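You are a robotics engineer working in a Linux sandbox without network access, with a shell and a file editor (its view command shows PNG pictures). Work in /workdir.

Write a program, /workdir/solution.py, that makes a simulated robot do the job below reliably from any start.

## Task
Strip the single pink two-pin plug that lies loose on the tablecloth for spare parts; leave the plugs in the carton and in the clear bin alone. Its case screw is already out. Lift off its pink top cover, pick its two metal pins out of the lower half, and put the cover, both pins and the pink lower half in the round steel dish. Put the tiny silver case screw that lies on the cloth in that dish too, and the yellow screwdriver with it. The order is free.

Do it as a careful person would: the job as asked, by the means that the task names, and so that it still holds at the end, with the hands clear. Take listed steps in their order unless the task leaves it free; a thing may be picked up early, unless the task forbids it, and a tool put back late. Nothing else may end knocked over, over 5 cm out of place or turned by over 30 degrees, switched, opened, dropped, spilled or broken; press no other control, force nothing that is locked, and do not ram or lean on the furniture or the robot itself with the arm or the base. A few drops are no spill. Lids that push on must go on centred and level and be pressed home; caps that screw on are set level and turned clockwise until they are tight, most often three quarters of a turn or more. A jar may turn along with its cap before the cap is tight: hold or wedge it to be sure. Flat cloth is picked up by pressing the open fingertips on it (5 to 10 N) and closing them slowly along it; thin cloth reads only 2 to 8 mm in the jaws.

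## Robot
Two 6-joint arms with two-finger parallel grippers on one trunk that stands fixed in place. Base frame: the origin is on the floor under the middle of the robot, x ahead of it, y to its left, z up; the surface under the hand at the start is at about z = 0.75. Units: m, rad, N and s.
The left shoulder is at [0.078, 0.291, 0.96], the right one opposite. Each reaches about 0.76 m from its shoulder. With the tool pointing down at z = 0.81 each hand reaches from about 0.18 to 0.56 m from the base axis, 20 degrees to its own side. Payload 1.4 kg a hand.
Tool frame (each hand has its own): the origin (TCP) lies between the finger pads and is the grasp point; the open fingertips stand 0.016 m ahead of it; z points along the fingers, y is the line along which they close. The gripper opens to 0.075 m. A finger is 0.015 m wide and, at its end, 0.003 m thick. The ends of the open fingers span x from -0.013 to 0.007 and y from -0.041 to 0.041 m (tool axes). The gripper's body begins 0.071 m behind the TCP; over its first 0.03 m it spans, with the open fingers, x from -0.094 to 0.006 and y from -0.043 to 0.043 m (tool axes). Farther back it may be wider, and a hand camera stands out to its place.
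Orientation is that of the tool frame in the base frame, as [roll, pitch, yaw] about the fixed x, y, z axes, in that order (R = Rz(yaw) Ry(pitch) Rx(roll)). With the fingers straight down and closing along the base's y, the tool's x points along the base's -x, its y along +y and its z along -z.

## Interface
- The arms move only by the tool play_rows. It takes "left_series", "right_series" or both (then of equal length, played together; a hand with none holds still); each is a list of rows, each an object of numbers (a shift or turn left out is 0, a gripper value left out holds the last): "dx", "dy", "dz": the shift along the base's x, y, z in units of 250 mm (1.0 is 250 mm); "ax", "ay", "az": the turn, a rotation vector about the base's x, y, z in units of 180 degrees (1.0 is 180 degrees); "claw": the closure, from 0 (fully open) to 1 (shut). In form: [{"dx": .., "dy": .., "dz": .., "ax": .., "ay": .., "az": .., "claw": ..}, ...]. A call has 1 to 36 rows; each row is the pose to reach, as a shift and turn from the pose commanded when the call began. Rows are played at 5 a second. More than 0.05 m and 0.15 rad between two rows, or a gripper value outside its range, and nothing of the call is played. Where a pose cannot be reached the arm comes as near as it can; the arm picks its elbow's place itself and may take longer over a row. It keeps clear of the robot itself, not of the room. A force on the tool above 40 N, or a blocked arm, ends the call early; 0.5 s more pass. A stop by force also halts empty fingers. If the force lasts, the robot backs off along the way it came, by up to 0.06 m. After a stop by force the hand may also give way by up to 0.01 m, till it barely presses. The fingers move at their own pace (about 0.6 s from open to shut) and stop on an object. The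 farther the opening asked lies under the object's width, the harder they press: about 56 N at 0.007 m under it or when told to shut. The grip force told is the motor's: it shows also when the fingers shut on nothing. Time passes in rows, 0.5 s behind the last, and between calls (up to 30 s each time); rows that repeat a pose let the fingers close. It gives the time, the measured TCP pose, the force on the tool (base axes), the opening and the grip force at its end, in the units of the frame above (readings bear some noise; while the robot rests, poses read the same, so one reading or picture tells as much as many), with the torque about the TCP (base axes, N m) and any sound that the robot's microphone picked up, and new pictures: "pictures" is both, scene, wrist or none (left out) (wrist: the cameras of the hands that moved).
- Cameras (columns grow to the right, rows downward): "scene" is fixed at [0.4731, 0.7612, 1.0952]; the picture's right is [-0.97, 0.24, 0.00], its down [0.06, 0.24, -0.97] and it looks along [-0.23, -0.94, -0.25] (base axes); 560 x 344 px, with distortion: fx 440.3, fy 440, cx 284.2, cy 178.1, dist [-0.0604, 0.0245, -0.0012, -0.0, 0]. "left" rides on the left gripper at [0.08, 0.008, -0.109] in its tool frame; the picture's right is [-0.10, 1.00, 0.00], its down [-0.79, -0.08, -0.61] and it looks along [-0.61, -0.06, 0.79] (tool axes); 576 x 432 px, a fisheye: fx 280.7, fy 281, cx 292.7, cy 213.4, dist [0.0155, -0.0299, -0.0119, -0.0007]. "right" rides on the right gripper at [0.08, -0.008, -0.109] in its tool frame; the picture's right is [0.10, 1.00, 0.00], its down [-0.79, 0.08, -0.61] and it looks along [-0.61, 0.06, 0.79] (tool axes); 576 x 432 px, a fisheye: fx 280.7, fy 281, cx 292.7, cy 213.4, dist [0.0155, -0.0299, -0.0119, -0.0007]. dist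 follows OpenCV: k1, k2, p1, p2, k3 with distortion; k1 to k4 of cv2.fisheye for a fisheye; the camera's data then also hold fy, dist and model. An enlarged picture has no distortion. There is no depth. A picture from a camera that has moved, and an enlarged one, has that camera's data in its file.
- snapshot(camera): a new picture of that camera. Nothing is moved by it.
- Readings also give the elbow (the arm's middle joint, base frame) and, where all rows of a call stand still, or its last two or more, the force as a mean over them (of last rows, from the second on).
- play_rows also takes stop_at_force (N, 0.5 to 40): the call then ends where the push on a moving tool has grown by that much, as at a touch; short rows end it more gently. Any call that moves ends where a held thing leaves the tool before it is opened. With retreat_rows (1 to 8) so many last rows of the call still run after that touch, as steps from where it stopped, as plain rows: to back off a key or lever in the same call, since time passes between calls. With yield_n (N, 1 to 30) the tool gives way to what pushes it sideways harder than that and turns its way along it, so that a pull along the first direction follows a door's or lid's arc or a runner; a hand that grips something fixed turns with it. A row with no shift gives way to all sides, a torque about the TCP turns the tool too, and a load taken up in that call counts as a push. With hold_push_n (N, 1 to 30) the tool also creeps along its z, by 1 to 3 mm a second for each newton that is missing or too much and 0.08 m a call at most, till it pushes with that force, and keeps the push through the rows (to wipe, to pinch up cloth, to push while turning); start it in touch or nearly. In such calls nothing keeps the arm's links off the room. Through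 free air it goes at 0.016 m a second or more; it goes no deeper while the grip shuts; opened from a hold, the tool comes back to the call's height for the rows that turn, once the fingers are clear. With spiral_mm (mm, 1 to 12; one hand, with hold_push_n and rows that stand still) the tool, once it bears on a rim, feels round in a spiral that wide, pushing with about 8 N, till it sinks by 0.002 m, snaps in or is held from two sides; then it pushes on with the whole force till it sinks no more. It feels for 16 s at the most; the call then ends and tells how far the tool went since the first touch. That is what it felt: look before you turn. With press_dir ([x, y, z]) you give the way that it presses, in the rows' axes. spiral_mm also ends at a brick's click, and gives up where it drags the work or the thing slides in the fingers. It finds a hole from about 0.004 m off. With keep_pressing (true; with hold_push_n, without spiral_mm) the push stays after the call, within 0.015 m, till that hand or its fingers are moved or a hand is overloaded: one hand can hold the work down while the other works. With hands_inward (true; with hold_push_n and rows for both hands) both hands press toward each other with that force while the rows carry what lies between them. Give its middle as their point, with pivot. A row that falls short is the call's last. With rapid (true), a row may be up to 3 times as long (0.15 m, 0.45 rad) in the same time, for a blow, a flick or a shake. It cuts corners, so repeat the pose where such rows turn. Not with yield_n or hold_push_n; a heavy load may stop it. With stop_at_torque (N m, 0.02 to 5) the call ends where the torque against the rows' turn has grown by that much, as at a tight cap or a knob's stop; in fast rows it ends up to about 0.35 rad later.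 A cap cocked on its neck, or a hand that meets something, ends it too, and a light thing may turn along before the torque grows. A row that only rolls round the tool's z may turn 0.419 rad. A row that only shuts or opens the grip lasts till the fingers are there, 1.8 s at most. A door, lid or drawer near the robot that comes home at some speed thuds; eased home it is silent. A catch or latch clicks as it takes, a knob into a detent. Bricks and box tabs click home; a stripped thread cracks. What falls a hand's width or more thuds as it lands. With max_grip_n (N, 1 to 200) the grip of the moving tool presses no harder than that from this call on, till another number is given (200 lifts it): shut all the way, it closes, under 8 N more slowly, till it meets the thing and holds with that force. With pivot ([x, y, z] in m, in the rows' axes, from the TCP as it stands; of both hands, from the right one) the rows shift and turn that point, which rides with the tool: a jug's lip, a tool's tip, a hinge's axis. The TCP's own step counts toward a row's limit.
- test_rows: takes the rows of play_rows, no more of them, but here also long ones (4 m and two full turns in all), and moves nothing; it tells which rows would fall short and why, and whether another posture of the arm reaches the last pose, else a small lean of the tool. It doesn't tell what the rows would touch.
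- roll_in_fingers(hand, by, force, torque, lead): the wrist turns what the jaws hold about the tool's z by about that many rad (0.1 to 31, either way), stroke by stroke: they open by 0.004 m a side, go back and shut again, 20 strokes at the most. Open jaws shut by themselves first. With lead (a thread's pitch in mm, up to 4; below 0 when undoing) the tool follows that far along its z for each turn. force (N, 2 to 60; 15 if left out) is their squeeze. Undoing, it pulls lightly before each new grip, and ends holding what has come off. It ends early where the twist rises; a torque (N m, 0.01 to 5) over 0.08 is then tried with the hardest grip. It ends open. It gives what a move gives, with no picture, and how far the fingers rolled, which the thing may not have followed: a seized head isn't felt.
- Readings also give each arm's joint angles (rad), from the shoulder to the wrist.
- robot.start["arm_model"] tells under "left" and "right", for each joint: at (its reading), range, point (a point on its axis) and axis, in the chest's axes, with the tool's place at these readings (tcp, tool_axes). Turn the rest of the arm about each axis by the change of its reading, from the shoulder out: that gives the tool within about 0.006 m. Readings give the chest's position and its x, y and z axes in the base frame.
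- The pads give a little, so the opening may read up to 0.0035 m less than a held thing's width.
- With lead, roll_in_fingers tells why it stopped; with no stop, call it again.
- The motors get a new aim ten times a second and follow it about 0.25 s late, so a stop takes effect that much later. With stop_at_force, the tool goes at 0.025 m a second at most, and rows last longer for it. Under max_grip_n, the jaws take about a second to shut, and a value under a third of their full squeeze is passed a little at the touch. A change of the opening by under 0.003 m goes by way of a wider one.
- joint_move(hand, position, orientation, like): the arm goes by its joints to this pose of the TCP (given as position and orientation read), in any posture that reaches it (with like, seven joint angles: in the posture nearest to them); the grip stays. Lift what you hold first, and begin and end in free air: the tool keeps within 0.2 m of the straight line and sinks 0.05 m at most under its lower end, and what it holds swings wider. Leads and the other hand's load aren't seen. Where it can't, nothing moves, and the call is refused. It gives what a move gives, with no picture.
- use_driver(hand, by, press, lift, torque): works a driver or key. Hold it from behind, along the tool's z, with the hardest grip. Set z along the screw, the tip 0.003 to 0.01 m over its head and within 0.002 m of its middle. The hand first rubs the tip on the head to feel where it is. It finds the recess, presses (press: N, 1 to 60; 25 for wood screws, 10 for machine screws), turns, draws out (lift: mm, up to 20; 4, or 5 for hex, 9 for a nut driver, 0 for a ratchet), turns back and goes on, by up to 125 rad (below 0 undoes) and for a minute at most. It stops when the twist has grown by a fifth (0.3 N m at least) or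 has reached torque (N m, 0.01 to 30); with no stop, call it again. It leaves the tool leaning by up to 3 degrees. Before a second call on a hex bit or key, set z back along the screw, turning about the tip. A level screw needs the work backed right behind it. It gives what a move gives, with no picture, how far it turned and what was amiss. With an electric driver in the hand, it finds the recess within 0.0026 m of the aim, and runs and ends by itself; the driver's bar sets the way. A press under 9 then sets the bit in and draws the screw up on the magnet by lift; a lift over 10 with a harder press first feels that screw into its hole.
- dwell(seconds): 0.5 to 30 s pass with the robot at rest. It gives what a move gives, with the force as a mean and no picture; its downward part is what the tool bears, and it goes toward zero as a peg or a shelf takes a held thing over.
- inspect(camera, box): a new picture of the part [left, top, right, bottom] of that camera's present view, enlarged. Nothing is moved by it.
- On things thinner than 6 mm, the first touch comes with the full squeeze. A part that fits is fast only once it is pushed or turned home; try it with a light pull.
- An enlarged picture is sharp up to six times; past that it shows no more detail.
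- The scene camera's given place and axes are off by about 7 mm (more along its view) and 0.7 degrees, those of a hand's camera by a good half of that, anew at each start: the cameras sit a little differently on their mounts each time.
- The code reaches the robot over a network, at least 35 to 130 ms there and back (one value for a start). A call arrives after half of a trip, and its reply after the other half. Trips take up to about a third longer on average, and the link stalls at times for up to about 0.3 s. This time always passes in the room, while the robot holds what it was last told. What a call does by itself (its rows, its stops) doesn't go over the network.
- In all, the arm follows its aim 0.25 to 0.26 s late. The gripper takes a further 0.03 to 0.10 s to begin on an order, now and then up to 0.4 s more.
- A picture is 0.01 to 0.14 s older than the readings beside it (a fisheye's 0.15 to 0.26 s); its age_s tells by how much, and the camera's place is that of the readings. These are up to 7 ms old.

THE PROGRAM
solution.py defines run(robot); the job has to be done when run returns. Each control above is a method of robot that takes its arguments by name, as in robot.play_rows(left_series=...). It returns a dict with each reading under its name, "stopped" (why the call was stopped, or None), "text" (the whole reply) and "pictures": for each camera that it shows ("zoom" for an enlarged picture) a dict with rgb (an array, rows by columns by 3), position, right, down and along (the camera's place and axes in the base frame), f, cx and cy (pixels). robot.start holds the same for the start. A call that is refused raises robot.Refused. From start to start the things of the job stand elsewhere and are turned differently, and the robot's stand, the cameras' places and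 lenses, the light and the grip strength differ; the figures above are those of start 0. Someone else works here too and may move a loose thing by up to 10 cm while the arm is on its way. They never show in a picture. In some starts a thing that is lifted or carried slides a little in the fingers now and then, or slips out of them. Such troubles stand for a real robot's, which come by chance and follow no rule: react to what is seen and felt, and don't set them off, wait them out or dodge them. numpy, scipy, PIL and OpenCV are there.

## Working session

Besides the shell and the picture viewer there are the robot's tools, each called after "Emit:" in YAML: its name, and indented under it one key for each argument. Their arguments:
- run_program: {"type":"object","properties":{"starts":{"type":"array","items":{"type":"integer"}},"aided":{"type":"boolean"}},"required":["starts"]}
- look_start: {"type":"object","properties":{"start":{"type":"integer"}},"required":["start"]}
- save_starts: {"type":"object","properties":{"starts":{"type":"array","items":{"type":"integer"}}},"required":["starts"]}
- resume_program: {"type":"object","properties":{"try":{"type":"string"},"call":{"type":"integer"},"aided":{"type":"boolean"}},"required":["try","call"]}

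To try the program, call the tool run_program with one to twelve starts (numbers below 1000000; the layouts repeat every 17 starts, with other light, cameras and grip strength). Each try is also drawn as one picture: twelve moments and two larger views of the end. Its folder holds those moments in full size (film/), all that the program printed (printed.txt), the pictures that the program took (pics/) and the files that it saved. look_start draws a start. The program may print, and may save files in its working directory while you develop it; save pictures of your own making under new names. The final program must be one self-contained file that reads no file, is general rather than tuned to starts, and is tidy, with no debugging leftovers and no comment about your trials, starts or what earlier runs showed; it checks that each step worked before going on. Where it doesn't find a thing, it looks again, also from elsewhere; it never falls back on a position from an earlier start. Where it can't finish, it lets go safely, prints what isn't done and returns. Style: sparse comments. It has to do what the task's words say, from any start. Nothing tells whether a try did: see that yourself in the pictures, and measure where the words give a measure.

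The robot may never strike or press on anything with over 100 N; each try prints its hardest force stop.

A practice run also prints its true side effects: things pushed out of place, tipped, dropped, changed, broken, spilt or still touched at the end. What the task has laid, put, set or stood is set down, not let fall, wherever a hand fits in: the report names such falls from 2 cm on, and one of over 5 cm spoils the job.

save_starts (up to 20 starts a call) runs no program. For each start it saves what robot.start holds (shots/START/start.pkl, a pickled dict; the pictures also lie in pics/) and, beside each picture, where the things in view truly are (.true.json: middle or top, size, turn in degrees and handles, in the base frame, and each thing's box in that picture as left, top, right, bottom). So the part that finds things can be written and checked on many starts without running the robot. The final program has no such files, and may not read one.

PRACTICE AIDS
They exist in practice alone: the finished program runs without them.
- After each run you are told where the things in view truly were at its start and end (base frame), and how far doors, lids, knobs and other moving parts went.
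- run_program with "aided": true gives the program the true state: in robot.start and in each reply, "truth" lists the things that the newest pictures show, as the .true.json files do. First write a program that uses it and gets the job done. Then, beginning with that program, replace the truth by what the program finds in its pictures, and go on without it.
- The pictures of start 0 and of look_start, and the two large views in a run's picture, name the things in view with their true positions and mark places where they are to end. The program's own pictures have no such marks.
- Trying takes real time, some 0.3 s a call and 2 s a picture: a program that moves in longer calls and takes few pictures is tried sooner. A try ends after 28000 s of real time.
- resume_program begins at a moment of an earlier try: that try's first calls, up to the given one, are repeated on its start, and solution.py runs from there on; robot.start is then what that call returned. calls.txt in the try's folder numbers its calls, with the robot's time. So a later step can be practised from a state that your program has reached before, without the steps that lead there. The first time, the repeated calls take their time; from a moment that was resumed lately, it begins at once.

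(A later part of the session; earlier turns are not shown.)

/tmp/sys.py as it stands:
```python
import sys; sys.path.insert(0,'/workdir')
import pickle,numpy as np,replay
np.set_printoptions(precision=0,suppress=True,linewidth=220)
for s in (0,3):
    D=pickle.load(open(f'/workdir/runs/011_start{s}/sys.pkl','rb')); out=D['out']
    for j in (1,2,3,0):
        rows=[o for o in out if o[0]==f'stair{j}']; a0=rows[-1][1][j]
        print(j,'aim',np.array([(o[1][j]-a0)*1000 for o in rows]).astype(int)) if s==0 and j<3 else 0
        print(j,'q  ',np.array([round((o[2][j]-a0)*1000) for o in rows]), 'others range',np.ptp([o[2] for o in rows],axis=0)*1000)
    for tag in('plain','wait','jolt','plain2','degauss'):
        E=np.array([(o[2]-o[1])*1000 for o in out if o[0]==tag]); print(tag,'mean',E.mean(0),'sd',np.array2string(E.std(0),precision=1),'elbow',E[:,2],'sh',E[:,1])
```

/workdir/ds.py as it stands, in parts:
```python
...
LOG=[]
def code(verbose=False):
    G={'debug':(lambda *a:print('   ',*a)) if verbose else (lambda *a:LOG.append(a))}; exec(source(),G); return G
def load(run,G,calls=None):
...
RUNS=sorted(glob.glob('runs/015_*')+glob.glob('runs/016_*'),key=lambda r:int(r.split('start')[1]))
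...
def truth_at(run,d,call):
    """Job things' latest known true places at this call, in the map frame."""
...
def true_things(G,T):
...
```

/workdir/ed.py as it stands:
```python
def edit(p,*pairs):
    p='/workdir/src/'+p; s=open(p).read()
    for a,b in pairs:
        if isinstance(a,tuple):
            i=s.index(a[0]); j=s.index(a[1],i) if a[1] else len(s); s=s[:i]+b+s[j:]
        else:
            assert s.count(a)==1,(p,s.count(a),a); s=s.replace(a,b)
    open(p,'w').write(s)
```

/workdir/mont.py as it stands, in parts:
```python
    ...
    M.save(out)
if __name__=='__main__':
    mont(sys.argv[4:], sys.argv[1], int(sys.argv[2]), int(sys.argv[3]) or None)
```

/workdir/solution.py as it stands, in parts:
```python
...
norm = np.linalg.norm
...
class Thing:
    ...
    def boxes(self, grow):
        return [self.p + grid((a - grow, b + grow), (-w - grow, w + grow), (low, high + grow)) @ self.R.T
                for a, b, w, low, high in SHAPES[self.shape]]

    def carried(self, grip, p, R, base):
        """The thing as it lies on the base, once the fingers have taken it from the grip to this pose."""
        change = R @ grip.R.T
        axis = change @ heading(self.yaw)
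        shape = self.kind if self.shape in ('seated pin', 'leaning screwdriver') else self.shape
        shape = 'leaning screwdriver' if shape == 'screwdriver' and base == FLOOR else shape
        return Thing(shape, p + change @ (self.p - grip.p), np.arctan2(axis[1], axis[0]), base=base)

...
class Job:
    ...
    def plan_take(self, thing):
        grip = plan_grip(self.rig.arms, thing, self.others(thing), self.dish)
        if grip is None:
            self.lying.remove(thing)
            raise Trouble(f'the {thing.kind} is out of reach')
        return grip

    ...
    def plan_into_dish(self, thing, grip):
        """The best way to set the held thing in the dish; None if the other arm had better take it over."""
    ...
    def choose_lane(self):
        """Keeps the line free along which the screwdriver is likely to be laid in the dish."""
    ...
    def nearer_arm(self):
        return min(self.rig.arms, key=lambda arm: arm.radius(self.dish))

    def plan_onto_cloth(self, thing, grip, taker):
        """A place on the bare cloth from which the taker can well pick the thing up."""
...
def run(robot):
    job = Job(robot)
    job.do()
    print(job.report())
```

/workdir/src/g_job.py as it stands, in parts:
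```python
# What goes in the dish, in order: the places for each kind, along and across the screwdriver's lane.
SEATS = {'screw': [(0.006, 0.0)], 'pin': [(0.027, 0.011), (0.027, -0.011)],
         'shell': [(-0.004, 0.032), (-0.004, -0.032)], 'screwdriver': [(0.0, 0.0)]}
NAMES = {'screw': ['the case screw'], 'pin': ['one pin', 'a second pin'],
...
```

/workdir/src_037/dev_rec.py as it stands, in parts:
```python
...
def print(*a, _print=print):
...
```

View /tmp/m.png

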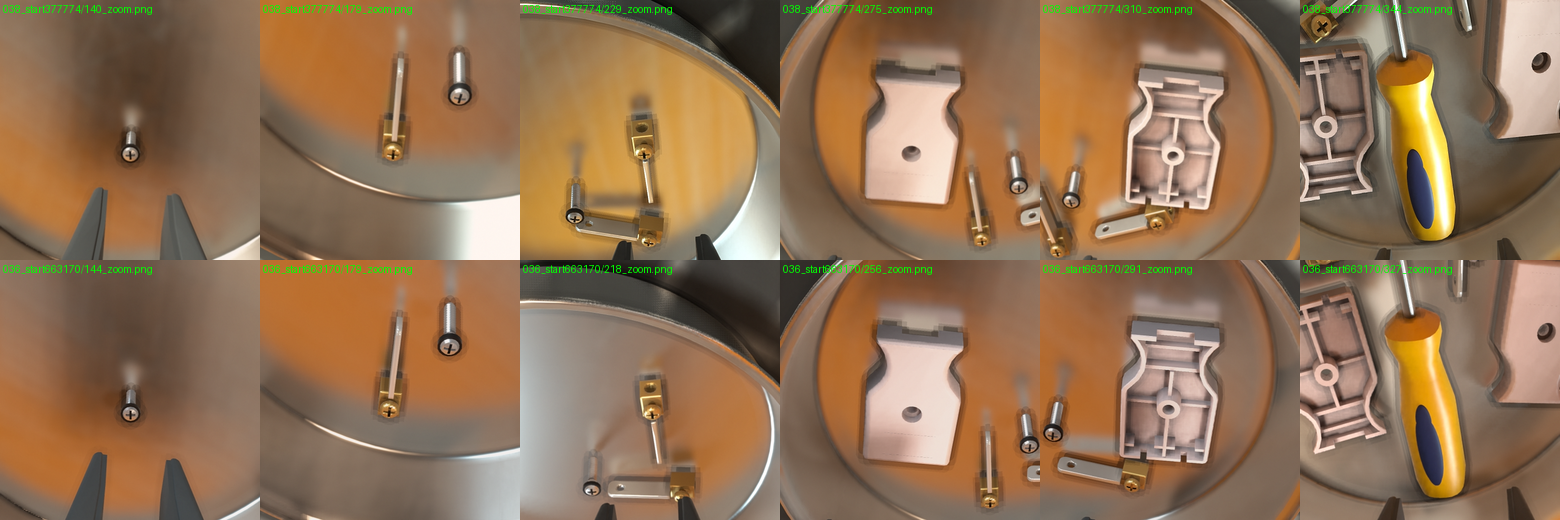

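```bash
cd /workdir && cat dry.py; ls shots | tr '\n' ' '; ls runs/015_start102 runs/016_start111; sed -n 1,30p src/c_cloth.py
```

```text
"""plan-only walk through the job on the true layouts"""
import sys,pickle,cv2,numpy as np,glob
from ds import *
from pv import files_by_call
G=code()
def start_of(run,d):
    r=dict(d['log'][0][2]); F=files_by_call(run)
    r['pictures']={c:dict(p,rgb=cv2.imread(f)[:,:,::-1].copy()) for (c,p),f in zip(r['pictures'].items(),F[0])}
    return r
class R: pass
ims=[]
for run in RUNS[int(sys.argv[1])::2]:
    d=pickle.load(open(run+'/log.pkl','rb')); T=truth_at(run,d,0); robot=R(); robot.start=start_of(run,d)
    job=G['Job'](robot); job.lying=true_things(G,T); job.dish=np.r_[[t for t in T if 'dish' in t['name']][0]['p'][:2],0.75]
    job.choose_lane(); out=[]; im=np.full((300,300,3),255,np.uint8); cv2.circle(im,(150,150),127,(0,0,0)); cv2.circle(im,(150,150),80,(200,200,200))
    for kind in G['SEATS']:
        while G['count'](job.lying,kind):
            t=[t for t in job.lying if t.kind==kind][-1]; grip=job.plan_take(t); job.lying.remove(t)
            if t.shape=='plug': job.lying.append(G['Thing']('shell',t.p,t.yaw)); t=G['Thing']('shell',t.p,t.yaw,base=0.758)
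            place=job.plan_into_dish(t,grip)
            if place is None: out.append(kind[:6]+' RELAY'); continue
            left=t.carried(grip,place.p,place.R,0.764); job.stored.append(left)
            out.append(f"{grip.arm.name[0]}{grip.cost:.0f}+{place.cost:.0f}"+(f" fall {LOG[-1][1][-1]} off lane {np.degrees(G['wrap'](left.yaw-job.lane)):.0f} {LOG[-1][1][2]}" if kind=='screwdriver' else ''))
            for b in left.boxes(0):
                u=((b-job.dish)@G['turn'](job.lane*G['UP']))[:,:2]*2000+150; cv2.polylines(im,[cv2.convexHull(np.int32(u))],True,(255,0,0))
    n=int(run.split('start')[1])%17; print(n,' '.join(out),flush=True); cv2.putText(im,str(n),(3,14),0,0.5,(0,0,255)); cv2.imwrite(f'/tmp/dry{n:02}.png',im)
0 1 10 11 12 13 14 15 16 2 3 4 5 6 7 8 9 runs/015_start102:
calls.txt
debug.txt
film.png
log.pkl
printed.txt
solution.py

runs/016_start111:
calls.txt
debug.txt
film.png
log.pkl
printed.txt
solution.py
CELL = 0.0015
ORIGIN = np.array([0.0, -0.72, TABLE])
MAP_SHAPE = (570, 1000)


def cell_points(ij, z=TABLE):
    ij = np.asarray(ij, float)
    return np.concatenate([ORIGIN[:2] + ij * CELL, np.full(ij.shape[:-1] + (1,), z)], -1)


def cells_of(points):
    return (np.asarray(points)[..., :2] - ORIGIN[:2]) / CELL


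def on_map(layer, points):
    return sample(layer, cells_of(points)[..., ::-1], cv2.INTER_NEAREST)


def pattern_of(view):
    """The cloth's pattern in the picture, laid on the map at even contrast, and its weight (0 if unseen)."""
    if 'grey' not in view.cache:
        colour = blur(view.rgb.astype(np.float32), 2) + 15
        view.cache['grey'] = np.sqrt(view.rgb.mean(2, dtype=np.float32) + 4), colour.min(2) > 0.6 * colour.max(2)
    grey, colourless = view.cache['grey']
    coarse = np.stack(np.meshgrid(*(np.arange(0, n, 5) + 2 for n in MAP_SHAPE), indexing='ij'), -1)
    d = (cell_points(coarse) - view.t) @ view.R
    range2 = (d * d).sum(-1)
    footprint = range2 / (view.t[2] - TABLE) / view.focal[0]
    weight = np.where((footprint < 0.004) & (d[..., 2] > 0.45 * np.sqrt(range2)),
                      np.maximum(footprint / 0.001, 0.8) ** -2, 0)
```

```bash
cd /workdir && cat ds.py; nproc; cat > dry2.py <<'E'
"""plan-only walk on the true layouts: dry2.py TAG [python statements]"""
import sys,pickle,cv2,numpy as np,glob
from multiprocessing import Pool
from ds import *
G=code(); exec(sys.argv[2] if len(sys.argv)>2 else '',G); norm=np.linalg.norm
class R: pass
def one(run):
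    n=int(run.split('start')[1])%17
    d=pickle.load(open(run+'/log.pkl','rb')); T=truth_at(run,d,0); robot=R(); robot.start=pickle.load(open(f'shots/{n}/start.pkl','rb'))
    job=G['Job'](robot); job.lying=true_things(G,T); job.dish=np.r_[[t for t in T if 'dish' in t['name']][0]['p'][:2],0.75]
    job.rig.bare=job.rig.table=np.ones(G['MAP_SHAPE'],np.uint8)
    job.choose_lane(); out=[]; im=np.full((260,260,3),255,np.uint8); cv2.circle(im,(130,130),127,(0,0,0)); cv2.circle(im,(130,130),80,(200,200,200))
    for kind in G['SEATS']:
        while G['count'](job.lying,kind):
            t=[t for t in job.lying if t.kind==kind][-1]; grip=job.plan_take(t); job.lying.remove(t)
            if t.shape=='plug': job.lying.append(G['Thing']('shell',t.p,t.yaw)); t=G['Thing']('shell',t.p,t.yaw,base=0.758)
            place=job.plan_into_dish(t,grip)
            if place is None:
                place=job.plan_onto_cloth(t,grip,job.nearer_arm()); job.lying.append(t.carried(grip,place.p,place.R,0.75)); out.append('R'); continue
            left=t.carried(grip,place.p,place.R,0.764); job.stored.append(left)
            out.append(f"{place.cost:.0f}/{LOG[-1][1][-1]:.0f}")
            for b in left.boxes(0):
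                u=((b-job.dish)@G['turn'](job.lane*G['UP']))[:,:2]*2000+130; cv2.polylines(im,[cv2.convexHull(np.int32(u))],True,(0,0,255) if kind=='screw' else (255,0,0))
    s=[t for t in job.stored if t.kind=='screw'][0]; loc=(s.p-left.p)@left.R*1000
    cv2.putText(im,str(n),(3,14),0,0.5,(0,0,255))
    return n,f"{n:2} {' '.join(out):44} off lane {np.degrees(G['wrap'](left.yaw-job.lane)):4.0f} screw in handle frame {loc[0]:3.0f} {loc[1]:3.0f} r {norm((s.p-job.dish)[:2])*1000:.0f}",im
if __name__=='__main__':
    res=sorted(Pool(2).map(one,RUNS),key=lambda r:r[0])
    print('\n'.join(r[1] for r in res)); ims=[r[2] for r in res]+[0*res[0][2]]
    cv2.imwrite(f'/tmp/dry_{sys.argv[1]}.png',np.vstack([np.hstack(ims[i:i+6]) for i in (0,6,12)]))
E
time OMP_NUM_THREADS=1 OPENBLAS_NUM_THREADS=1 python3 dry2.py now; cmp solution.py final_037.py
```

```text
"""Offline data set: views of a recorded run with their truth."""
import pickle, glob, os, cv2, numpy as np
from replay import source, tile, save
from pv import files_by_call
np.set_printoptions(precision=3,suppress=True,linewidth=200,legacy='1.25')
LOG=[]
def code(verbose=False):
    G={'debug':(lambda *a:print('   ',*a)) if verbose else (lambda *a:LOG.append(a))}; exec(source(),G); return G
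def load(run,G,calls=None):
    run=run if os.path.isdir(run) else glob.glob(f'runs/*{run}')[-1]
    d=pickle.load(open(run+'/log.pkl','rb')); F=files_by_call(run); views=[]
    for k,x in enumerate(d['views']):
        v=G['View'].__new__(G['View']); v.__dict__.update(x); v.cache={}
        c=v.call
        if v.dist is not None and not any(f.endswith(f'_{v.arm}.png') for f in F.get(c,[])): 
            c=0 if k<2 else max(i for i in F if i<=c and any(f.endswith(f'_{v.arm}.png') for f in F[i]))
        if calls is not None and c not in calls: continue
        cam=v.arm if v.dist is not None else 'zoom'
        v.file=[f for f in F[c] if f.endswith(f'_{cam}.png')][0]
        v.rgb=cv2.imread(v.file)[:,:,::-1].copy(); v.clear=cv2.imdecode(v.clear,0); v.call=c; v.k=k
        v.truth=d['log'][c][2].get('truth') or []; v.args=d['log'][c][1]
        views.append(v)
    return d,views
RUNS=sorted(glob.glob('runs/015_*')+glob.glob('runs/016_*'),key=lambda r:int(r.split('start')[1]))
SCREWS={}
def truths(d):
    T={}
    for _,_,r in d['log']:
        for t in r.get('truth') or []:
            if 'centre' in t: T[t['name'],tuple(np.round(t['centre'],2))]=t
    return list(T.values())
def similarity(a,b):
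    a=np.array(a)[:,0]+1j*np.array(a)[:,1]; b=np.array(b)[:,0]+1j*np.array(b)[:,1]
    k,c=np.linalg.lstsq(np.c_[a,np.ones(len(a))],b,rcond=None)[0]
    def f(p):
        z=k*(p[0]+1j*p[1])+c; return np.array([z.real,z.imag,p[2]])
    return f,np.abs(k*a+c-b),k,c
def mapped(run,d):
    k,c=pickle.load(open('/workdir/sim.pkl','rb'))[run]; out=[]
    for t in truths(d):
        z=k*(t['centre'][0]+1j*t['centre'][1])+c
        out.append(dict(t,p=np.array([z.real,z.imag,t['centre'][2]])))
    return out
def angle(v,p): return np.degrees(np.arctan2(np.linalg.norm((p-v.t)[:2]),v.t[2]-p[2]))
def crop(v,p,half_m,size=150):
    u=v.project(p); s=size/2/(half_m*v.per_metre(p))
    M=np.array([[s,0,size/2-s*u[0]],[0,s,size/2-s*u[1]]]); return cv2.warpAffine(v.rgb,M,(size,size),flags=cv2.INTER_CUBIC)
def truth_at(run,d,call):
    """Job things' latest known true places at this call, in the map frame."""
    k,c=pickle.load(open('/workdir/sim.pkl','rb'))[run]; now={}
    order=list(range(call,-1,-1))+list(range(call+1,len(d['log'])))
    out=[]
    for i in order:
        for t in d['log'][i][2].get('truth') or []:
            n=t['name']
            if n in('plug cover','plug pin','case screw','yellow screwdriver','steel parts dish'):
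                same=[o for o in out if o['name']==n]
                if len(same)<(2 if n=='plug pin' else 1) and all(np.linalg.norm(np.subtract(o['centre'],t['centre']))>0.01 for o in same):
                    z=k*(t['centre'][0]+1j*t['centre'][1])+c
                    out.append(dict(t,p=np.array([z.real,z.imag,t['centre'][2]]),yaw=np.radians(t['yaw'])+np.angle(k)))
        if len(out)==6: break
    return out
def true_things(G,T):
    Th,h=G['Thing'],G['heading']; out=[]
    for t in T:
        y=np.float64(t['yaw'])
        if t['name']=='plug cover': out.append(Th('plug',t['p'],y+np.pi/2))
        if t['name']=='yellow screwdriver': out.append(Th('screwdriver',t['p']-0.038*h(y),y))
        if t['name']=='plug pin': out.append(Th('pin',t['p']-0.0105*h(y+np.pi/2),y+np.pi/2))
        if t['name']=='case screw': out.append(Th('upright screw',t['p'],0.0))
    return out
def hide_big(G,v,T,things):
    v.hide(G['dish_points'](np.r_[[t for t in T if 'dish' in t['name']][0]['p'][:2],0.75]))
    for t in things:
        if t.kind in('shell','screwdriver'):
            for b in t.boxes(0.003): v.hide(b)
def obj(cls,d):
    o=cls.__new__(cls); o.__dict__.update(d); o.cache={}; return o
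def small_set(G):
    return [(r,t,m,obj(G['View'],v),[obj(G['Thing'],x) for x in th]) for r,t,m,v,th in pickle.load(open('/tmp/small.pkl','rb'))]
2
 0 0/0 0/0 1/0 1/0 1/1 6/9                      off lane    8 screw in handle frame  28  -3 r 6
 1 0/0 0/0 1/0 2/0 2/0 4/8                      off lane   -2 screw in handle frame  28   6 r 6
 2 0/0 0/0 3/7 3/2 7/9 8/10                     off lane    0 screw in handle frame  28  -3 r 6
 3 0/0 1/3 1/0 1/1 2/0 6/9                      off lane    2 screw in handle frame  29   1 r 6
 4 0/0 0/0 1/0 2/4 3/5 4/9                      off lane   -9 screw in handle frame  29   2 r 6
 5 0/0 3/8 4/8 2/2 2/1 4/8                      off lane   -3 screw in handle frame  30   1 r 7
 6 0/0 0/0 1/-0 2/1 2/0 12/18                   off lane    0 screw in handle frame  33   3 r 6
 7 1/0 0/0 1/0 2/4 3/2 5/9                      off lane    1 screw in handle frame  30  -1 r 7
 8 0/0 1/0 1/0 2/0 3/5 4/8                      off lane   -6 screw in handle frame  29   3 r 6
 9 0/0 0/0 0/0 1/1 2/0 4/8                      off lane   -4 screw in handle frame  29   1 r 6
10 0/0 0/0 1/0 2/0 2/0 4/8                      off lane    1 screw in handle frame  28   1 r 6
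11 0/0 0/0 3/6 2/0 2/5 4/10                     off lane   -6 screw in handle frame  28   2 r 6
12 0/0 0/0 1/0 1/0 4/6 5/9                      off lane    2 screw in handle frame  27   2 r 6
13 0/0 0/0 1/0 2/5 2/5 6/9                      off lane   14 screw in handle frame  26  -8 r 6
14 0/0 0/0 1/0 3/1 3/0 4/8                      off lane    5 screw in handle frame  28  -1 r 6
15 0/0 0/0 1/0 2/1 2/4 4/8                      off lane   -3 screw in handle frame  28   0 r 6
16 0/0 0/0 1/0 2/2 2/0 7/10                     off lane    5 screw in handle frame  30  -2 r 7
real	0m54.664s
user	1m39.509s
sys	0m2.905s
```

```bash
cd /workdir && export OMP_NUM_THREADS=1 OPENBLAS_NUM_THREADS=1; python3 dry2.py a "SEATS['screw']=[(0.020,0)]; SEATS['pin']=[(0.025,0.018),(0.025,-0.018)]" | sed 's/  */ /g;s/screw in handle frame/s/;s/off lane/o/'; echo; python3 dry2.py b "SEATS['screw']=[(0.020,0)]; SEATS['pin']=[(0.002,0.007),(0.002,-0.007)]" | sed 's/  */ /g;s/screw in handle frame/s/;s/off lane/o/'; python3 -c "
import cv2,numpy as np
cv2.imwrite('/tmp/m.png',cv2.resize(np.vstack([cv2.imread(f'/tmp/dry_{t}.png') for t in 'ab']),None,fx=.8,fy=.8,interpolation=cv2.INTER_AREA))"
```

```text
 0 0/0 0/0 0/0 2/1 3/0 6/9 o 5 s 43 -2 r 20
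 1 0/0 0/0 0/0 2/0 2/0 4/5 o 4 s 44 -2 r 20
 2 0/0 0/0 4/7 3/4 7/6 8/10 o -2 s 43 1 r 20
 3 0/0 2/2 0/0 2/1 2/5 6/9 o 6 s 43 -0 r 20
 4 0/0 0/0 0/0 2/5 3/5 4/6 o 3 s 42 -1 r 20
 5 1/0 4/6 4/8 2/0 3/7 4/6 o -4 s 45 3 r 22
 6 0/0 0/0 1/0 2/1 2/0 12/18 o 0 s 46 3 r 20
 7 1/1 1/0 1/1 3/5 4/7 4/6 o -5 s 45 3 r 22
 8 0/0 2/0 1/0 2/6 3/6 4/7 o -8 s 42 4 r 20
 9 0/0 0/0 1/0 2/4 2/4 4/6 o -5 s 43 4 r 20
10 0/0 0/0 0/0 3/0 3/0 4/6 o 3 s 42 -3 r 20
11 0/0 0/0 3/8 2/1 3/6 4/7 o 1 s 42 -1 r 20
12 0/0 0/0 2/0 2/1 5/6 4/8 o 2 s 43 -2 r 20
13 0/0 1/0 0/0 2/4 2/4 6/8 o 10 s 42 -5 r 20
14 0/0 0/0 1/0 3/8 3/8 4/6 o 0 s 43 -0 r 20
15 0/0 1/0 0/0 2/2 2/0 4/6 o 4 s 42 -0 r 20
16 0/0 1/0 1/0 2/4 2/5 7/8 o 7 s 42 -4 r 20

 0 0/0 0/0 1/0 3/9 3/9 6/8 o 6 s 42 -2 r 20
 1 0/0 0/0 2/0 1/0 3/9 4/7 o 3 s 42 -1 r 20
 2 0/0 1/0 3/3 4/8 8/7 8/10 o -3 s 41 -2 r 20
 3 0/0 2/3 1/0 2/6 3/9 6/9 o -0 s 42 -0 r 20
 4 0/0 0/0 1/0 3/9 3/9 4/6 o 3 s 42 -1 r 20
 5 1/0 2/5 3/5 2/3 3/8 4/6 o -8 s 43 9 r 22
 6 0/0 0/0 1/0 1/1 3/8 12/18 o 0 s 46 3 r 20
 7 1/1 0/0 2/0 2/4 5/12 4/7 o 4 s 45 -3 r 22
 8 0/0 0/0 1/0 3/8 3/9 4/7 o -4 s 43 1 r 20
 9 0/0 0/0 1/0 3/7 3/9 4/7 o -4 s 43 3 r 20
10 0/0 0/0 1/0 3/9 3/9 4/7 o 3 s 42 -0 r 20
11 0/0 0/0 3/4 3/9 3/9 4/8 o 1 s 43 0 r 20
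12 0/0 1/0 1/0 3/9 6/14 4/6 o 1 s 43 -0 r 20
13 0/0 1/0 1/0 3/8 3/8 6/7 o 11 s 41 -5 r 20
14 0/0 0/0 1/0 2/0 3/9 4/7 o -2 s 42 2 r 20
15 0/0 0/0 1/0 3/7 3/8 4/6 o 1 s 42 -1 r 20
16 0/0 0/0 1/0 3/9 3/9 6/8 o 1 s 43 0 r 20
```

View /tmp/m.png

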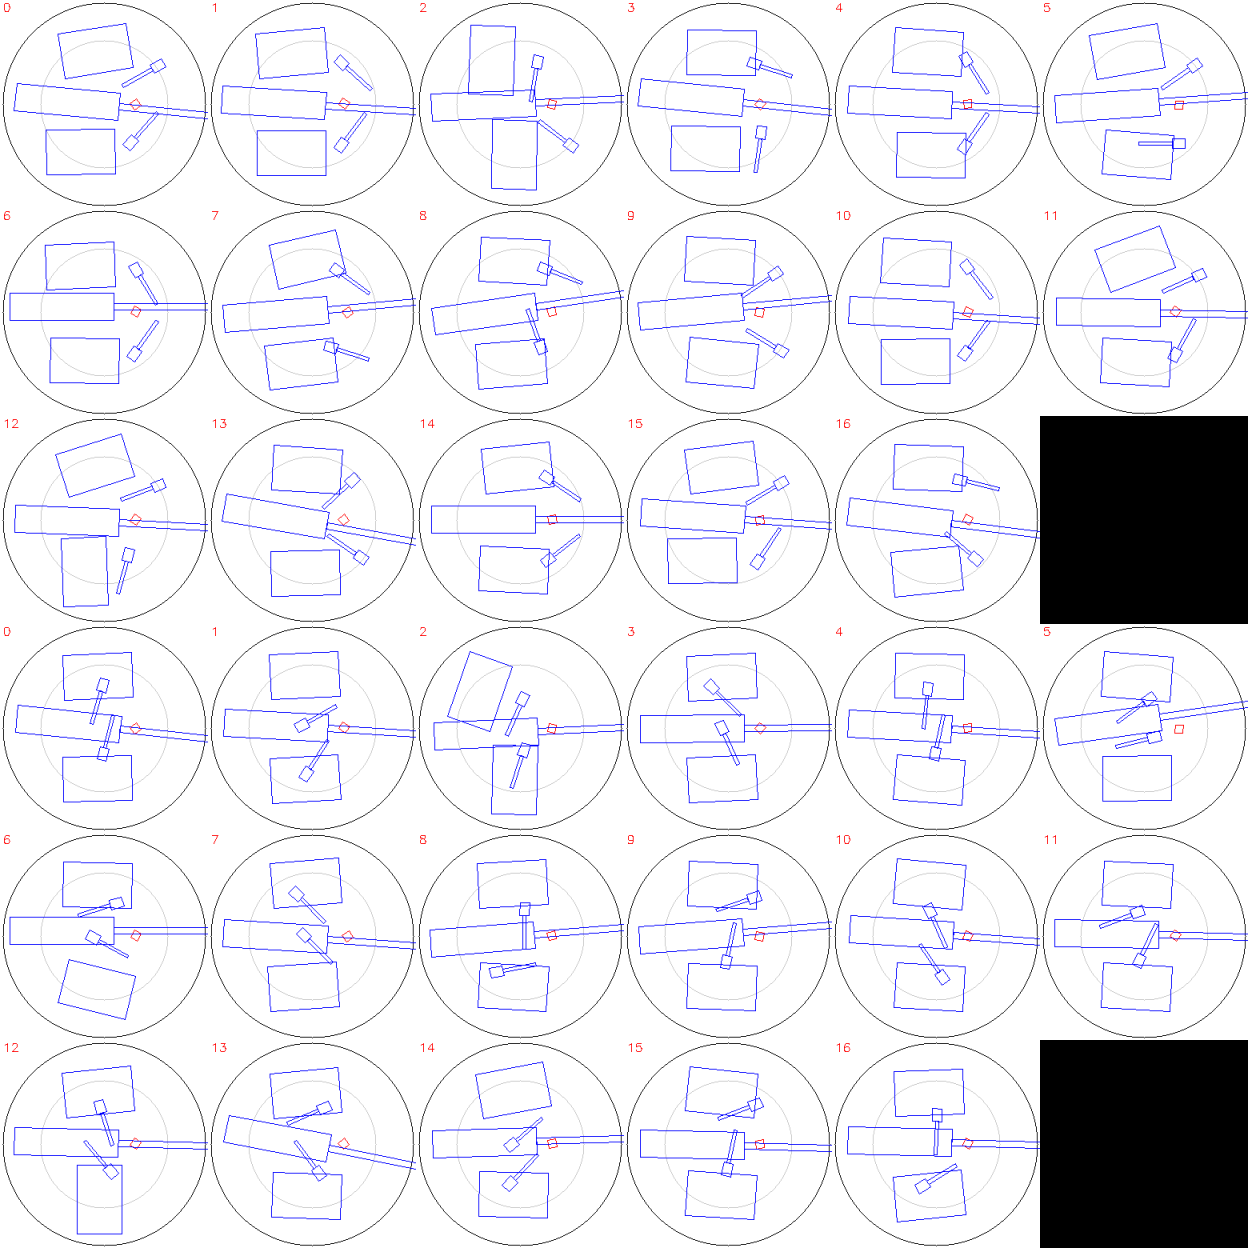

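```bash
cd /workdir && export OMP_NUM_THREADS=1 OPENBLAS_NUM_THREADS=1; python3 dry2.py c "SEATS['screw']=[(0.019,0)]; SEATS['pin']=[(0.03,0.017),(0.03,-0.017)]; SEATS['shell']=[(-0.009,0.031),(-0.009,-0.031)]" | sed 's/  */ /g;s/screw in handle frame/s/;s/off lane/o/'; python3 -c "
import cv2,numpy as np
cv2.imwrite('/tmp/m.png',cv2.resize(np.vstack([cv2.imread(f'/tmp/dry_{t}.png') for t in 'c']),None,fx=.7,fy=.7,interpolation=cv2.INTER_AREA))"
```

```text
 0 0/0 0/0 0/0 0/0 1/1 6/8 o 7 s 41 -0 r 19
 1 0/0 0/0 0/0 1/1 1/0 4/6 o 0 s 43 -1 r 19
 2 0/0 1/0 5/7 3/3 6/6 8/11 o -0 s 42 -7 r 19
 3 0/0 2/0 1/0 2/4 2/0 6/9 o 2 s 41 1 r 19
 4 0/0 0/0 1/0 0/0 2/0 4/7 o -4 s 41 3 r 19
 5 1/1 4/6 4/8 2/0 2/5 4/6 o -3 s 44 2 r 21
 6 0/0 0/0 1/0 1/0 1/1 12/18 o 0 s 45 4 r 19
 7 1/1 1/0 1/1 3/5 3/3 4/7 o 3 s 43 -2 r 21
 8 0/0 1/0 1/0 0/0 1/0 4/7 o -4 s 41 5 r 19
 9 0/0 0/0 1/0 1/1 2/4 4/6 o 0 s 42 1 r 19
10 0/0 0/0 0/0 1/1 1/0 4/6 o -0 s 42 1 r 19
11 0/0 0/0 3/8 1/0 2/1 4/7 o 5 s 41 -5 r 19
12 0/0 0/0 2/0 2/0 4/6 5/8 o -4 s 42 2 r 19
13 0/0 1/0 1/0 2/1 2/1 6/7 o 11 s 41 -4 r 19
14 0/0 0/0 1/0 2/1 3/1 4/6 o -2 s 42 2 r 19
15 0/0 1/0 1/0 1/1 2/4 4/6 o 4 s 41 -3 r 19
16 0/0 1/0 1/0 0/0 2/5 7/10 o 6 s 42 -2 r 19
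```

View /tmp/m.png

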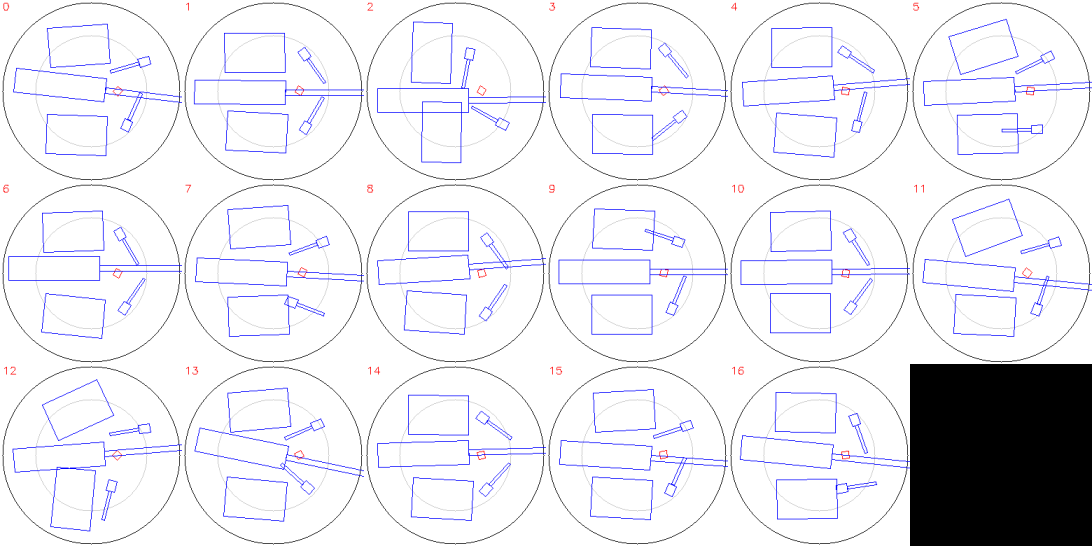

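```bash
cd /workdir && python3 - <<'E'
from ed import edit
edit('g_job.py',
("""SEATS = {'screw': [(0.006, 0.0)], 'pin': [(0.027, 0.011), (0.027, -0.011)],
         'shell': [(-0.004, 0.032), (-0.004, -0.032)],""","""SEATS = {'screw': [(0.019, 0.0)], 'pin': [(0.03, 0.017), (0.03, -0.017)],
         'shell': [(-0.009, 0.031), (-0.009, -0.031)],"""))
E
python3 final.py; cp solution.py final_039.py; rm -rf src_039; cp -r src src_039; diff final_037.py final_039.py
```

```text
unused: set()
undefined: set()
unused in place_view {'self'}
unused in rise {'self'}
unused in attempt {'self'}
1760 lines
1237,1238c1237,1238
< SEATS = {'screw': [(0.006, 0.0)], 'pin': [(0.027, 0.011), (0.027, -0.011)],
<          'shell': [(-0.004, 0.032), (-0.004, -0.032)], 'screwdriver': [(0.0, 0.0)]}
---
> SEATS = {'screw': [(0.019, 0.0)], 'pin': [(0.03, 0.017), (0.03, -0.017)],
>          'shell': [(-0.009, 0.031), (-0.009, -0.031)], 'screwdriver': [(0.0, 0.0)]}
```

Emit:
run_program:
  starts: [185062,70789,614025,582339,630928,938204,68896]

```text
start 185062: the program ran to its end; ended at 368 s after 255 calls; force stops 0; side effects: none; picture: runs/039_start185062/film.png
truly, at the start (base frame, m): plug cover middle [0.449, 0.014, 0.762], turned -90.0 degrees; parts dish top [0.418, -0.151, 0.764], turned -167.0 degrees; plug pin middle [0.52, 0.038, 0.754], turned -160.0 degrees; upper-row plug middle [0.449, 0.014, 0.754], turned -90.0 degrees; yellow screwdriver middle [0.398, 0.188, 0.759], turned -155.0 degrees; steel parts dish middle [0.418, -0.151, 0.771], turned -167.0 degrees
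truly, at the end (base frame, m): plug cover middle [0.394, -0.13, 0.768], turned -46.0 degrees; parts dish top [0.418, -0.151, 0.764], turned -167.0 degrees; plug pin middle [0.431, -0.123, 0.768], turned 148.0 degrees; plug pin middle [0.439, -0.167, 0.768], turned -114.0 degrees; upper-row plug middle [0.427, -0.184, 0.772], turned -59.0 degrees; case screw middle [0.434, -0.141, 0.771], turned 115.0 degrees; yellow screwdriver middle [0.433, -0.141, 0.784], turned 35.0 degrees; remote control middle [0.579, 0.42, 0.761], turned -92.0 degrees; terminal screw middle [0.43, -0.163, 0.772], turned to 0.0 degrees (shut 720.0, open 0.0); steel parts dish middle [0.418, -0.151, 0.771], turned -167.0 degrees; terminal screw middle [0.436, -0.114, 0.772], turned to -0.0 degrees (shut 720.0, open 0.0)
truly, parts that move: terminal screw turns from 720 (shut) to 0 (open) degrees: 0 at the start, 0 to 0 on the way, 0 at the end; red wire root turns from -90 (shut) to 90 (open) degrees: -0 at the start, -0 to -0 on the way, -0 at the end; white wire root turns from -90 (shut) to 90 (open) degrees: 0 at the start, 0 to 0 on the way, 0 at the end; wide carton flap turns from 0 (shut) to 120 (open) degrees: 214 at the start, 214 to 214 on the way, 214 at the end; carton lock tab turns from 0 (shut) to 120 (open) degrees: 165 at the start, 165 to 165 on the way, 165 at the end; previous channel key slides from 0 (shut) to 1 (open) mm: -0 at the start, -0 to -0 on the way, -0 at the end; next channel key slides from 0 (shut) to 1 (open) mm: -0 at the start, -0 to -0 on the way, -0 at the end; volume down key slides from 0 (shut) to 1 (open) mm: -0 at the start, -0 to -0 on the way, -0 at the end
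Everything is in the dish.

start 70789: the program ran to its end; ended at 379 s after 277 calls; force stops 0; side effects: none; picture: runs/039_start70789/film.png
truly, at the start (base frame, m): plug cover middle [0.461, 0.0, 0.762], turned -90.0 degrees; parts dish top [0.523, -0.185, 0.764], turned -12.0 degrees; plug pin middle [0.402, -0.088, 0.754], turned 168.0 degrees; upper-row plug middle [0.461, 0.0, 0.754], turned -90.0 degrees; yellow screwdriver middle [0.391, 0.17, 0.759], turned -91.0 degrees; steel parts dish middle [0.523, -0.185, 0.771], turned -12.0 degrees
truly, at the end (base frame, m): plug cover middle [0.517, -0.156, 0.768], turned -54.0 degrees; parts dish top [0.523, -0.185, 0.764], turned -12.0 degrees; plug pin middle [0.51, -0.217, 0.768], turned 68.0 degrees; plug pin middle [0.491, -0.189, 0.768], turned -180.0 degrees; upper-row plug middle [0.549, -0.2, 0.768], turned -54.0 degrees; case screw middle [0.506, -0.197, 0.771], turned -79.0 degrees; yellow screwdriver middle [0.506, -0.194, 0.784], turned -146.0 degrees; terminal screw middle [0.491, -0.179, 0.772], turned to 0.0 degrees (shut 720.0, open 0.0); steel parts dish middle [0.523, -0.185, 0.771], turned -12.0 degrees
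truly, parts that move: terminal screw turns from 720 (shut) to 0 (open) degrees: 0 at the start, 0 to 0.1 on the way, 0 at the end; wide carton flap turns from 0 (shut) to 120 (open) degrees: 214 at the start, 214 to 214 on the way, 214 at the end; carton lock tab turns from 0 (shut) to 120 (open) degrees: 165 at the start, 165 to 165 on the way, 165 at the end; previous channel key slides from 0 (shut) to 1 (open) mm: -0 at the start, -0 to -0 on the way, -0 at the end; volume down key slides from 0 (shut) to 1 (open) mm: -0 at the start, -0 to -0 on the way, -0 at the end; next channel key slides from 0 (shut) to 1 (open) mm: -0 at the start, -0 to -0 on the way, -0 at the end; volume up key slides from 0 (shut) to 1 (open) mm: -0 at the start, -0 to -0 on the way, -0 at the end; terminal screw turns from 720 (shut) to 0 (open) degrees: 0 at the start, 0 to 0 on the way, 0 at the end
the screwdriver is not where it was
Everything is in the dish.

start 614025: the program ran to its end; ended at 423 s after 306 calls; force stops 0; side effects: none; picture: runs/039_start614025/film.png
truly, at the start (base frame, m): plug cover middle [0.449, 0.122, 0.762], turned -90.0 degrees; parts dish top [0.411, -0.203, 0.764], turned -69.0 degrees; plug pin middle [0.539, -0.003, 0.754], turned 131.0 degrees; upper-row plug middle [0.449, 0.122, 0.754], turned -90.0 degrees; yellow screwdriver middle [0.358, 0.403, 0.759], turned 179.0 degrees; steel parts dish middle [0.411, -0.203, 0.771], turned -69.0 degrees
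truly, at the end (base frame, m): plug cover middle [0.388, -0.179, 0.768], turned -141.0 degrees; parts dish top [0.411, -0.203, 0.764], turned -69.0 degrees; plug pin middle [0.412, -0.166, 0.768], turned 43.0 degrees; plug pin middle [0.441, -0.212, 0.766], turned -120.0 degrees; upper-row plug middle [0.415, -0.233, 0.768], turned -148.0 degrees; case screw middle [0.427, -0.195, 0.771], turned -145.0 degrees; yellow screwdriver middle [0.425, -0.192, 0.784], turned 31.0 degrees; steel parts dish middle [0.411, -0.203, 0.771], turned -69.0 degrees; terminal screw middle [0.419, -0.173, 0.772], turned to 0.0 degrees (shut 720.0, open 0.0); remote control middle [0.579, 0.52, 0.761], turned -92.0 degrees
truly, parts that move: terminal screw turns from 720 (shut) to 0 (open) degrees: 0 at the start, 0 to 0.1 on the way, 0 at the end; previous channel key slides from 0 (shut) to 1 (open) mm: -0 at the start, -0 to -0 on the way, -0 at the end; next channel key slides from 0 (shut) to 1 (open) mm: -0 at the start, -0 to -0 on the way, -0 at the end; carton lock tab turns from 0 (shut) to 120 (open) degrees: 165 at the start, 165 to 165 on the way, 165 at the end; wide carton flap turns from 0 (shut) to 120 (open) degrees: 214 at the start, 214 to 214 on the way, 214 at the end; narrow carton flap turns from 0 (shut) to 120 (open) degrees: 103 at the start, 103 to 103 on the way, 103 at the end; remote power key slides from 0 (shut) to 1 (open) mm: -0 at the start, -0 to -0 on the way, -0 at the end; volume down key slides from 0 (shut) to 1 (open) mm: -0 at the start, -0 to -0 on the way, -0 at the end
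Everything is in the dish.

start 582339: the program ran to its end; ended at 359 s after 256 calls; force stops 0; side effects: none; picture: runs/039_start582339/film.png
truly, at the start (base frame, m): plug cover middle [0.409, 0.0, 0.762], turned -90.0 degrees; parts dish top [0.372, -0.173, 0.764], turned -148.0 degrees; plug pin middle [0.436, 0.077, 0.754], turned 51.0 degrees; plug pin middle [0.482, -0.027, 0.754], turned 38.0 degrees; upper-row plug middle [0.409, 0.0, 0.754], turned -90.0 degrees; yellow screwdriver middle [0.45, 0.287, 0.759], turned 50.0 degrees; steel parts dish middle [0.372, -0.173, 0.771], turned -148.0 degrees
truly, at the end (base frame, m): plug cover middle [0.386, -0.146, 0.768], turned -134.0 degrees; parts dish top [0.372, -0.173, 0.764], turned -148.0 degrees; plug pin middle [0.374, -0.207, 0.768], turned -94.0 degrees; plug pin middle [0.401, -0.186, 0.768], turned 151.0 degrees; upper-row plug middle [0.339, -0.184, 0.768], turned -140.0 degrees; case screw middle [0.385, -0.189, 0.771], turned 152.0 degrees; yellow screwdriver middle [0.383, -0.18, 0.784], turned -43.0 degrees; terminal screw middle [0.364, -0.207, 0.772], turned to 0.0 degrees (shut 720.0, open 0.0); steel parts dish middle [0.372, -0.173, 0.771], turned -148.0 degrees; terminal screw middle [0.406, -0.177, 0.772], turned to -0.0 degrees (shut 720.0, open 0.0); remote control middle [0.629, 0.47, 0.761], turned -92.0 degrees
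truly, parts that move: terminal screw turns from 720 (shut) to 0 (open) degrees: 0 at the start, 0 to 0 on the way, -0 at the end; previous channel key slides from 0 (shut) to 1 (open) mm: -0 at the start, -0 to -0 on the way, -0 at the end; next channel key slides from 0 (shut) to 1 (open) mm: -0 at the start, -0 to -0 on the way, -0 at the end; volume down key slides from 0 (shut) to 1 (open) mm: -0 at the start, -0 to -0 on the way, -0 at the end; volume up key slides from 0 (shut) to 1 (open) mm: -0 at the start, -0 to -0 on the way, -0 at the end; carton lock tab turns from 0 (shut) to 120 (open) degrees: 165 at the start, 165 to 165 on the way, 165 at the end; wide carton flap turns from 0 (shut) to 120 (open) degrees: 214 at the start, 214 to 214 on the way, 214 at the end; terminal screw turns from 720 (shut) to 0 (open) degrees: 0 at the start, 0 to 0 on the way, 0 at the end
Everything is in the dish.

start 630928: the program ran to its end; ended at 375 s after 274 calls; force stops 0; side effects: none; picture: runs/039_start630928/film.png
truly, at the start (base frame, m): plug cover middle [0.38, 0.254, 0.762], turned -45.0 degrees; parts dish top [0.452, 0.013, 0.764], turned -27.0 degrees; plug pin middle [0.38, 0.34, 0.754], turned -174.0 degrees; upper-row plug middle [0.38, 0.254, 0.754], turned -45.0 degrees; case screw middle [0.232, 0.102, 0.757], turned -3.0 degrees; yellow screwdriver middle [0.282, 0.441, 0.759], turned -100.0 degrees; steel parts dish middle [0.452, 0.013, 0.771], turned -27.0 degrees; carton lock tab middle [0.497, 0.667, 0.803], turned to 165.0 degrees (shut 0.0, open 120.0); wide carton flap middle [0.389, 0.744, 0.841], turned to 214.0 degrees (shut 0.0, open 120.0); previous channel key middle [0.124, 0.7, 0.772],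 slid to -0.0 (shut 0.0, open 0.001); next channel key middle [0.134, 0.709, 0.772], slid to -0.0 (shut 0.0, open 0.001); socket box middle [0.666, 0.324, 0.769], turned -17.0 degrees
truly, at the end (base frame, m): plug cover middle [0.42, 0.025, 0.768], turned -48.0 degrees; parts dish top [0.452, 0.013, 0.764], turned -27.0 degrees; plug pin middle [0.458, 0.05, 0.768], turned -49.0 degrees; plug pin middle [0.483, 0.014, 0.768], turned 110.0 degrees; upper-row plug middle [0.468, -0.016, 0.768], turned -50.0 degrees; case screw middle [0.463, 0.025, 0.766], turned -113.0 degrees; yellow screwdriver middle [0.46, 0.029, 0.784], turned 46.0 degrees; hex nut middle [0.376, 0.256, 0.751], turned -45.0 degrees; remote control middle [0.112, 0.706, 0.761], turned -47.0 degrees; wide carton flap middle [0.389, 0.744, 0.841], turned to 214.0 degrees (shut 0.0, open 120.0); carton lock tab middle [0.497, 0.667, 0.803], turned to 165.0 degrees (shut 0.0, open 120.0); new pink plug middle [0.46, 0.738, 0.803], turned -13.0 degrees; new pink plug middle [0.488, 0.731, 0.803], turned -13.0 degrees; new pink plug middle [0.516, 0.725, 0.803], turned -13.0 degrees; narrow carton flap middle [0.588, 0.671, 0.865], turned to 103.0 degrees (shut 0.0, open 120.0); cardboard divider middle [0.506, 0.75, 0.816], turned -13.0 degrees
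truly, parts that move: carton lock tab turns from 0 (shut) to 120 (open) degrees: 165 at the start, 165 to 165 on the way, 165 at the end; wide carton flap turns from 0 (shut) to 120 (open) degrees: 214 at the start, 214 to 214 on the way, 214 at the end; previous channel key slides from 0 (shut) to 1 (open) mm: -0 at the start, -0 to -0 on the way, -0 at the end; next channel key slides from 0 (shut) to 1 (open) mm: -0 at the start, -0 to -0 on the way, -0 at the end; terminal screw turns from 720 (shut) to 0 (open) degrees: 0 at the start, 0 to 0 on the way, 0 at the end; terminal screw turns from 720 (shut) to 0 (open) degrees: 0 at the start, 0 to 0 on the way, 0 at the end; red wire root turns from -90 (shut) to 90 (open) degrees: -0 at the start, -0 to -0 on the way, -0 at the end; white wire root turns from -90 (shut) to 90 (open) degrees: 0 at the start, 0 to 0 on the way, 0 at the end
Everything is in the dish.

start 938204: the program ran to its end; ended at 968 s after 591 calls; force stops 0; side effects: none; picture: runs/039_start938204/film.png
truly, at the start (base frame, m): plug cover middle [0.355, 0.285, 0.762], turned -45.0 degrees; parts dish top [0.434, 0.028, 0.764], turned 148.0 degrees; plug pin middle [0.427, 0.27, 0.754], turned -98.0 degrees; plug pin middle [0.245, 0.299, 0.754], turned 38.0 degrees; upper-row plug middle [0.355, 0.285, 0.754], turned -45.0 degrees; yellow screwdriver middle [0.365, 0.476, 0.759], turned 69.0 degrees; steel parts dish middle [0.434, 0.028, 0.771], turned 148.0 degrees; previous channel key middle [0.159, 0.736, 0.772], slid to -0.0 (shut 0.0, open 0.001)
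truly, at the end (base frame, m): plug cover middle [0.405, 0.017, 0.768], turned -134.0 degrees; parts dish top [0.434, 0.028, 0.764], turned 148.0 degrees; plug pin middle [0.444, -0.003, 0.768], turned -70.0 degrees; plug pin middle [0.454, 0.034, 0.768], turned 111.0 degrees; upper-row plug middle [0.453, 0.059, 0.773], turned -129.0 degrees; case screw middle [0.449, 0.022, 0.766], turned 61.0 degrees; yellow screwdriver middle [0.445, 0.014, 0.784], turned -49.0 degrees; remote control middle [0.147, 0.742, 0.761], turned -46.0 degrees; wide carton flap middle [0.424, 0.78, 0.841], turned to 214.0 degrees (shut 0.0, open 120.0); carton lock tab middle [0.532, 0.703, 0.803], turned to 165.0 degrees (shut 0.0, open 120.0); new pink plug middle [0.467, 0.78, 0.803], turned -13.0 degrees; new pink plug middle [0.495, 0.773, 0.803], turned -13.0 degrees
truly, parts that move: previous channel key slides from 0 (shut) to 1 (open) mm: -0 at the start, -0 to -0 on the way, -0 at the end; terminal screw turns from 720 (shut) to 0 (open) degrees: 0 at the start, 0 to 0 on the way, 0 at the end; red wire root turns from -90 (shut) to 90 (open) degrees: -0 at the start, -0 to -0 on the way, -0 at the end; red wire turns from -90 (shut) to 90 (open) degrees: -0 at the start, -0 to -0 on the way, -0 at the end; white wire root turns from -90 (shut) to 90 (open) degrees: 0 at the start, 0 to 0 on the way, 0 at the end; white wire turns from -90 (shut) to 90 (open) degrees: -0 at the start, -0 to -0 on the way, -0 at the end; carton lock tab turns from 0 (shut) to 120 (open) degrees: 165 at the start, 165 to 165 on the way, 165 at the end; narrow carton flap turns from 0 (shut) to 120 (open) degrees: 103 at the start, 103 to 103 on the way, 103 at the end
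the screw is out of reach
the screwdriver is not where it was
Everything is in the dish.

start 68896: the program ran to its end; ended at 396 s after 280 calls; force stops 0; side effects: none; picture: runs/039_start68896/film.png
truly, at the start (base frame, m): plug cover middle [0.494, 0.05, 0.762], turned -90.0 degrees; parts dish top [0.428, -0.091, 0.764], turned 1.0 degrees; plug pin middle [0.401, 0.1, 0.754], turned 4.0 degrees; upper-row plug middle [0.494, 0.05, 0.754], turned -90.0 degrees; yellow screwdriver middle [0.568, 0.201, 0.759], turned -129.0 degrees; steel parts dish middle [0.428, -0.091, 0.771], turned 1.0 degrees
truly, at the end (base frame, m): plug cover middle [0.421, -0.058, 0.768], turned -68.0 degrees; parts dish top [0.428, -0.091, 0.764], turned 1.0 degrees; plug pin middle [0.396, -0.089, 0.768], turned -174.0 degrees; plug pin middle [0.413, -0.117, 0.766], turned -137.0 degrees; upper-row plug middle [0.45, -0.112, 0.768], turned -156.0 degrees; case screw middle [0.412, -0.1, 0.771], turned -73.0 degrees; yellow screwdriver middle [0.41, -0.093, 0.784], turned -164.0 degrees; terminal screw middle [0.395, -0.079, 0.772], turned to 0.0 degrees (shut 720.0, open 0.0); steel parts dish middle [0.428, -0.091, 0.771], turned 1.0 degrees
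truly, parts that move: terminal screw turns from 720 (shut) to 0 (open) degrees: 0 at the start, 0 to 0 on the way, 0 at the end; terminal screw turns from 720 (shut) to 0 (open) degrees: 0 at the start, 0 to 0 on the way, 0 at the end; carton lock tab turns from 0 (shut) to 120 (open) degrees: 165 at the start, 165 to 165 on the way, 165 at the end; wide carton flap turns from 0 (shut) to 120 (open) degrees: 214 at the start, 214 to 214 on the way, 214 at the end; terminal screw turns from 720 (shut) to 0 (open) degrees: 0 at the start, 0 to 0 on the way, 0 at the end; previous channel key slides from 0 (shut) to 1 (open) mm: -0 at the start, -0 to -0 on the way, -0 at the end; next channel key slides from 0 (shut) to 1 (open) mm: -0 at the start, -0 to -0 on the way, -0 at the end; volume down key slides from 0 (shut) to 1 (open) mm: -0 at the start, -0 to -0 on the way, -0 at the end
Everything is in the dish.
```

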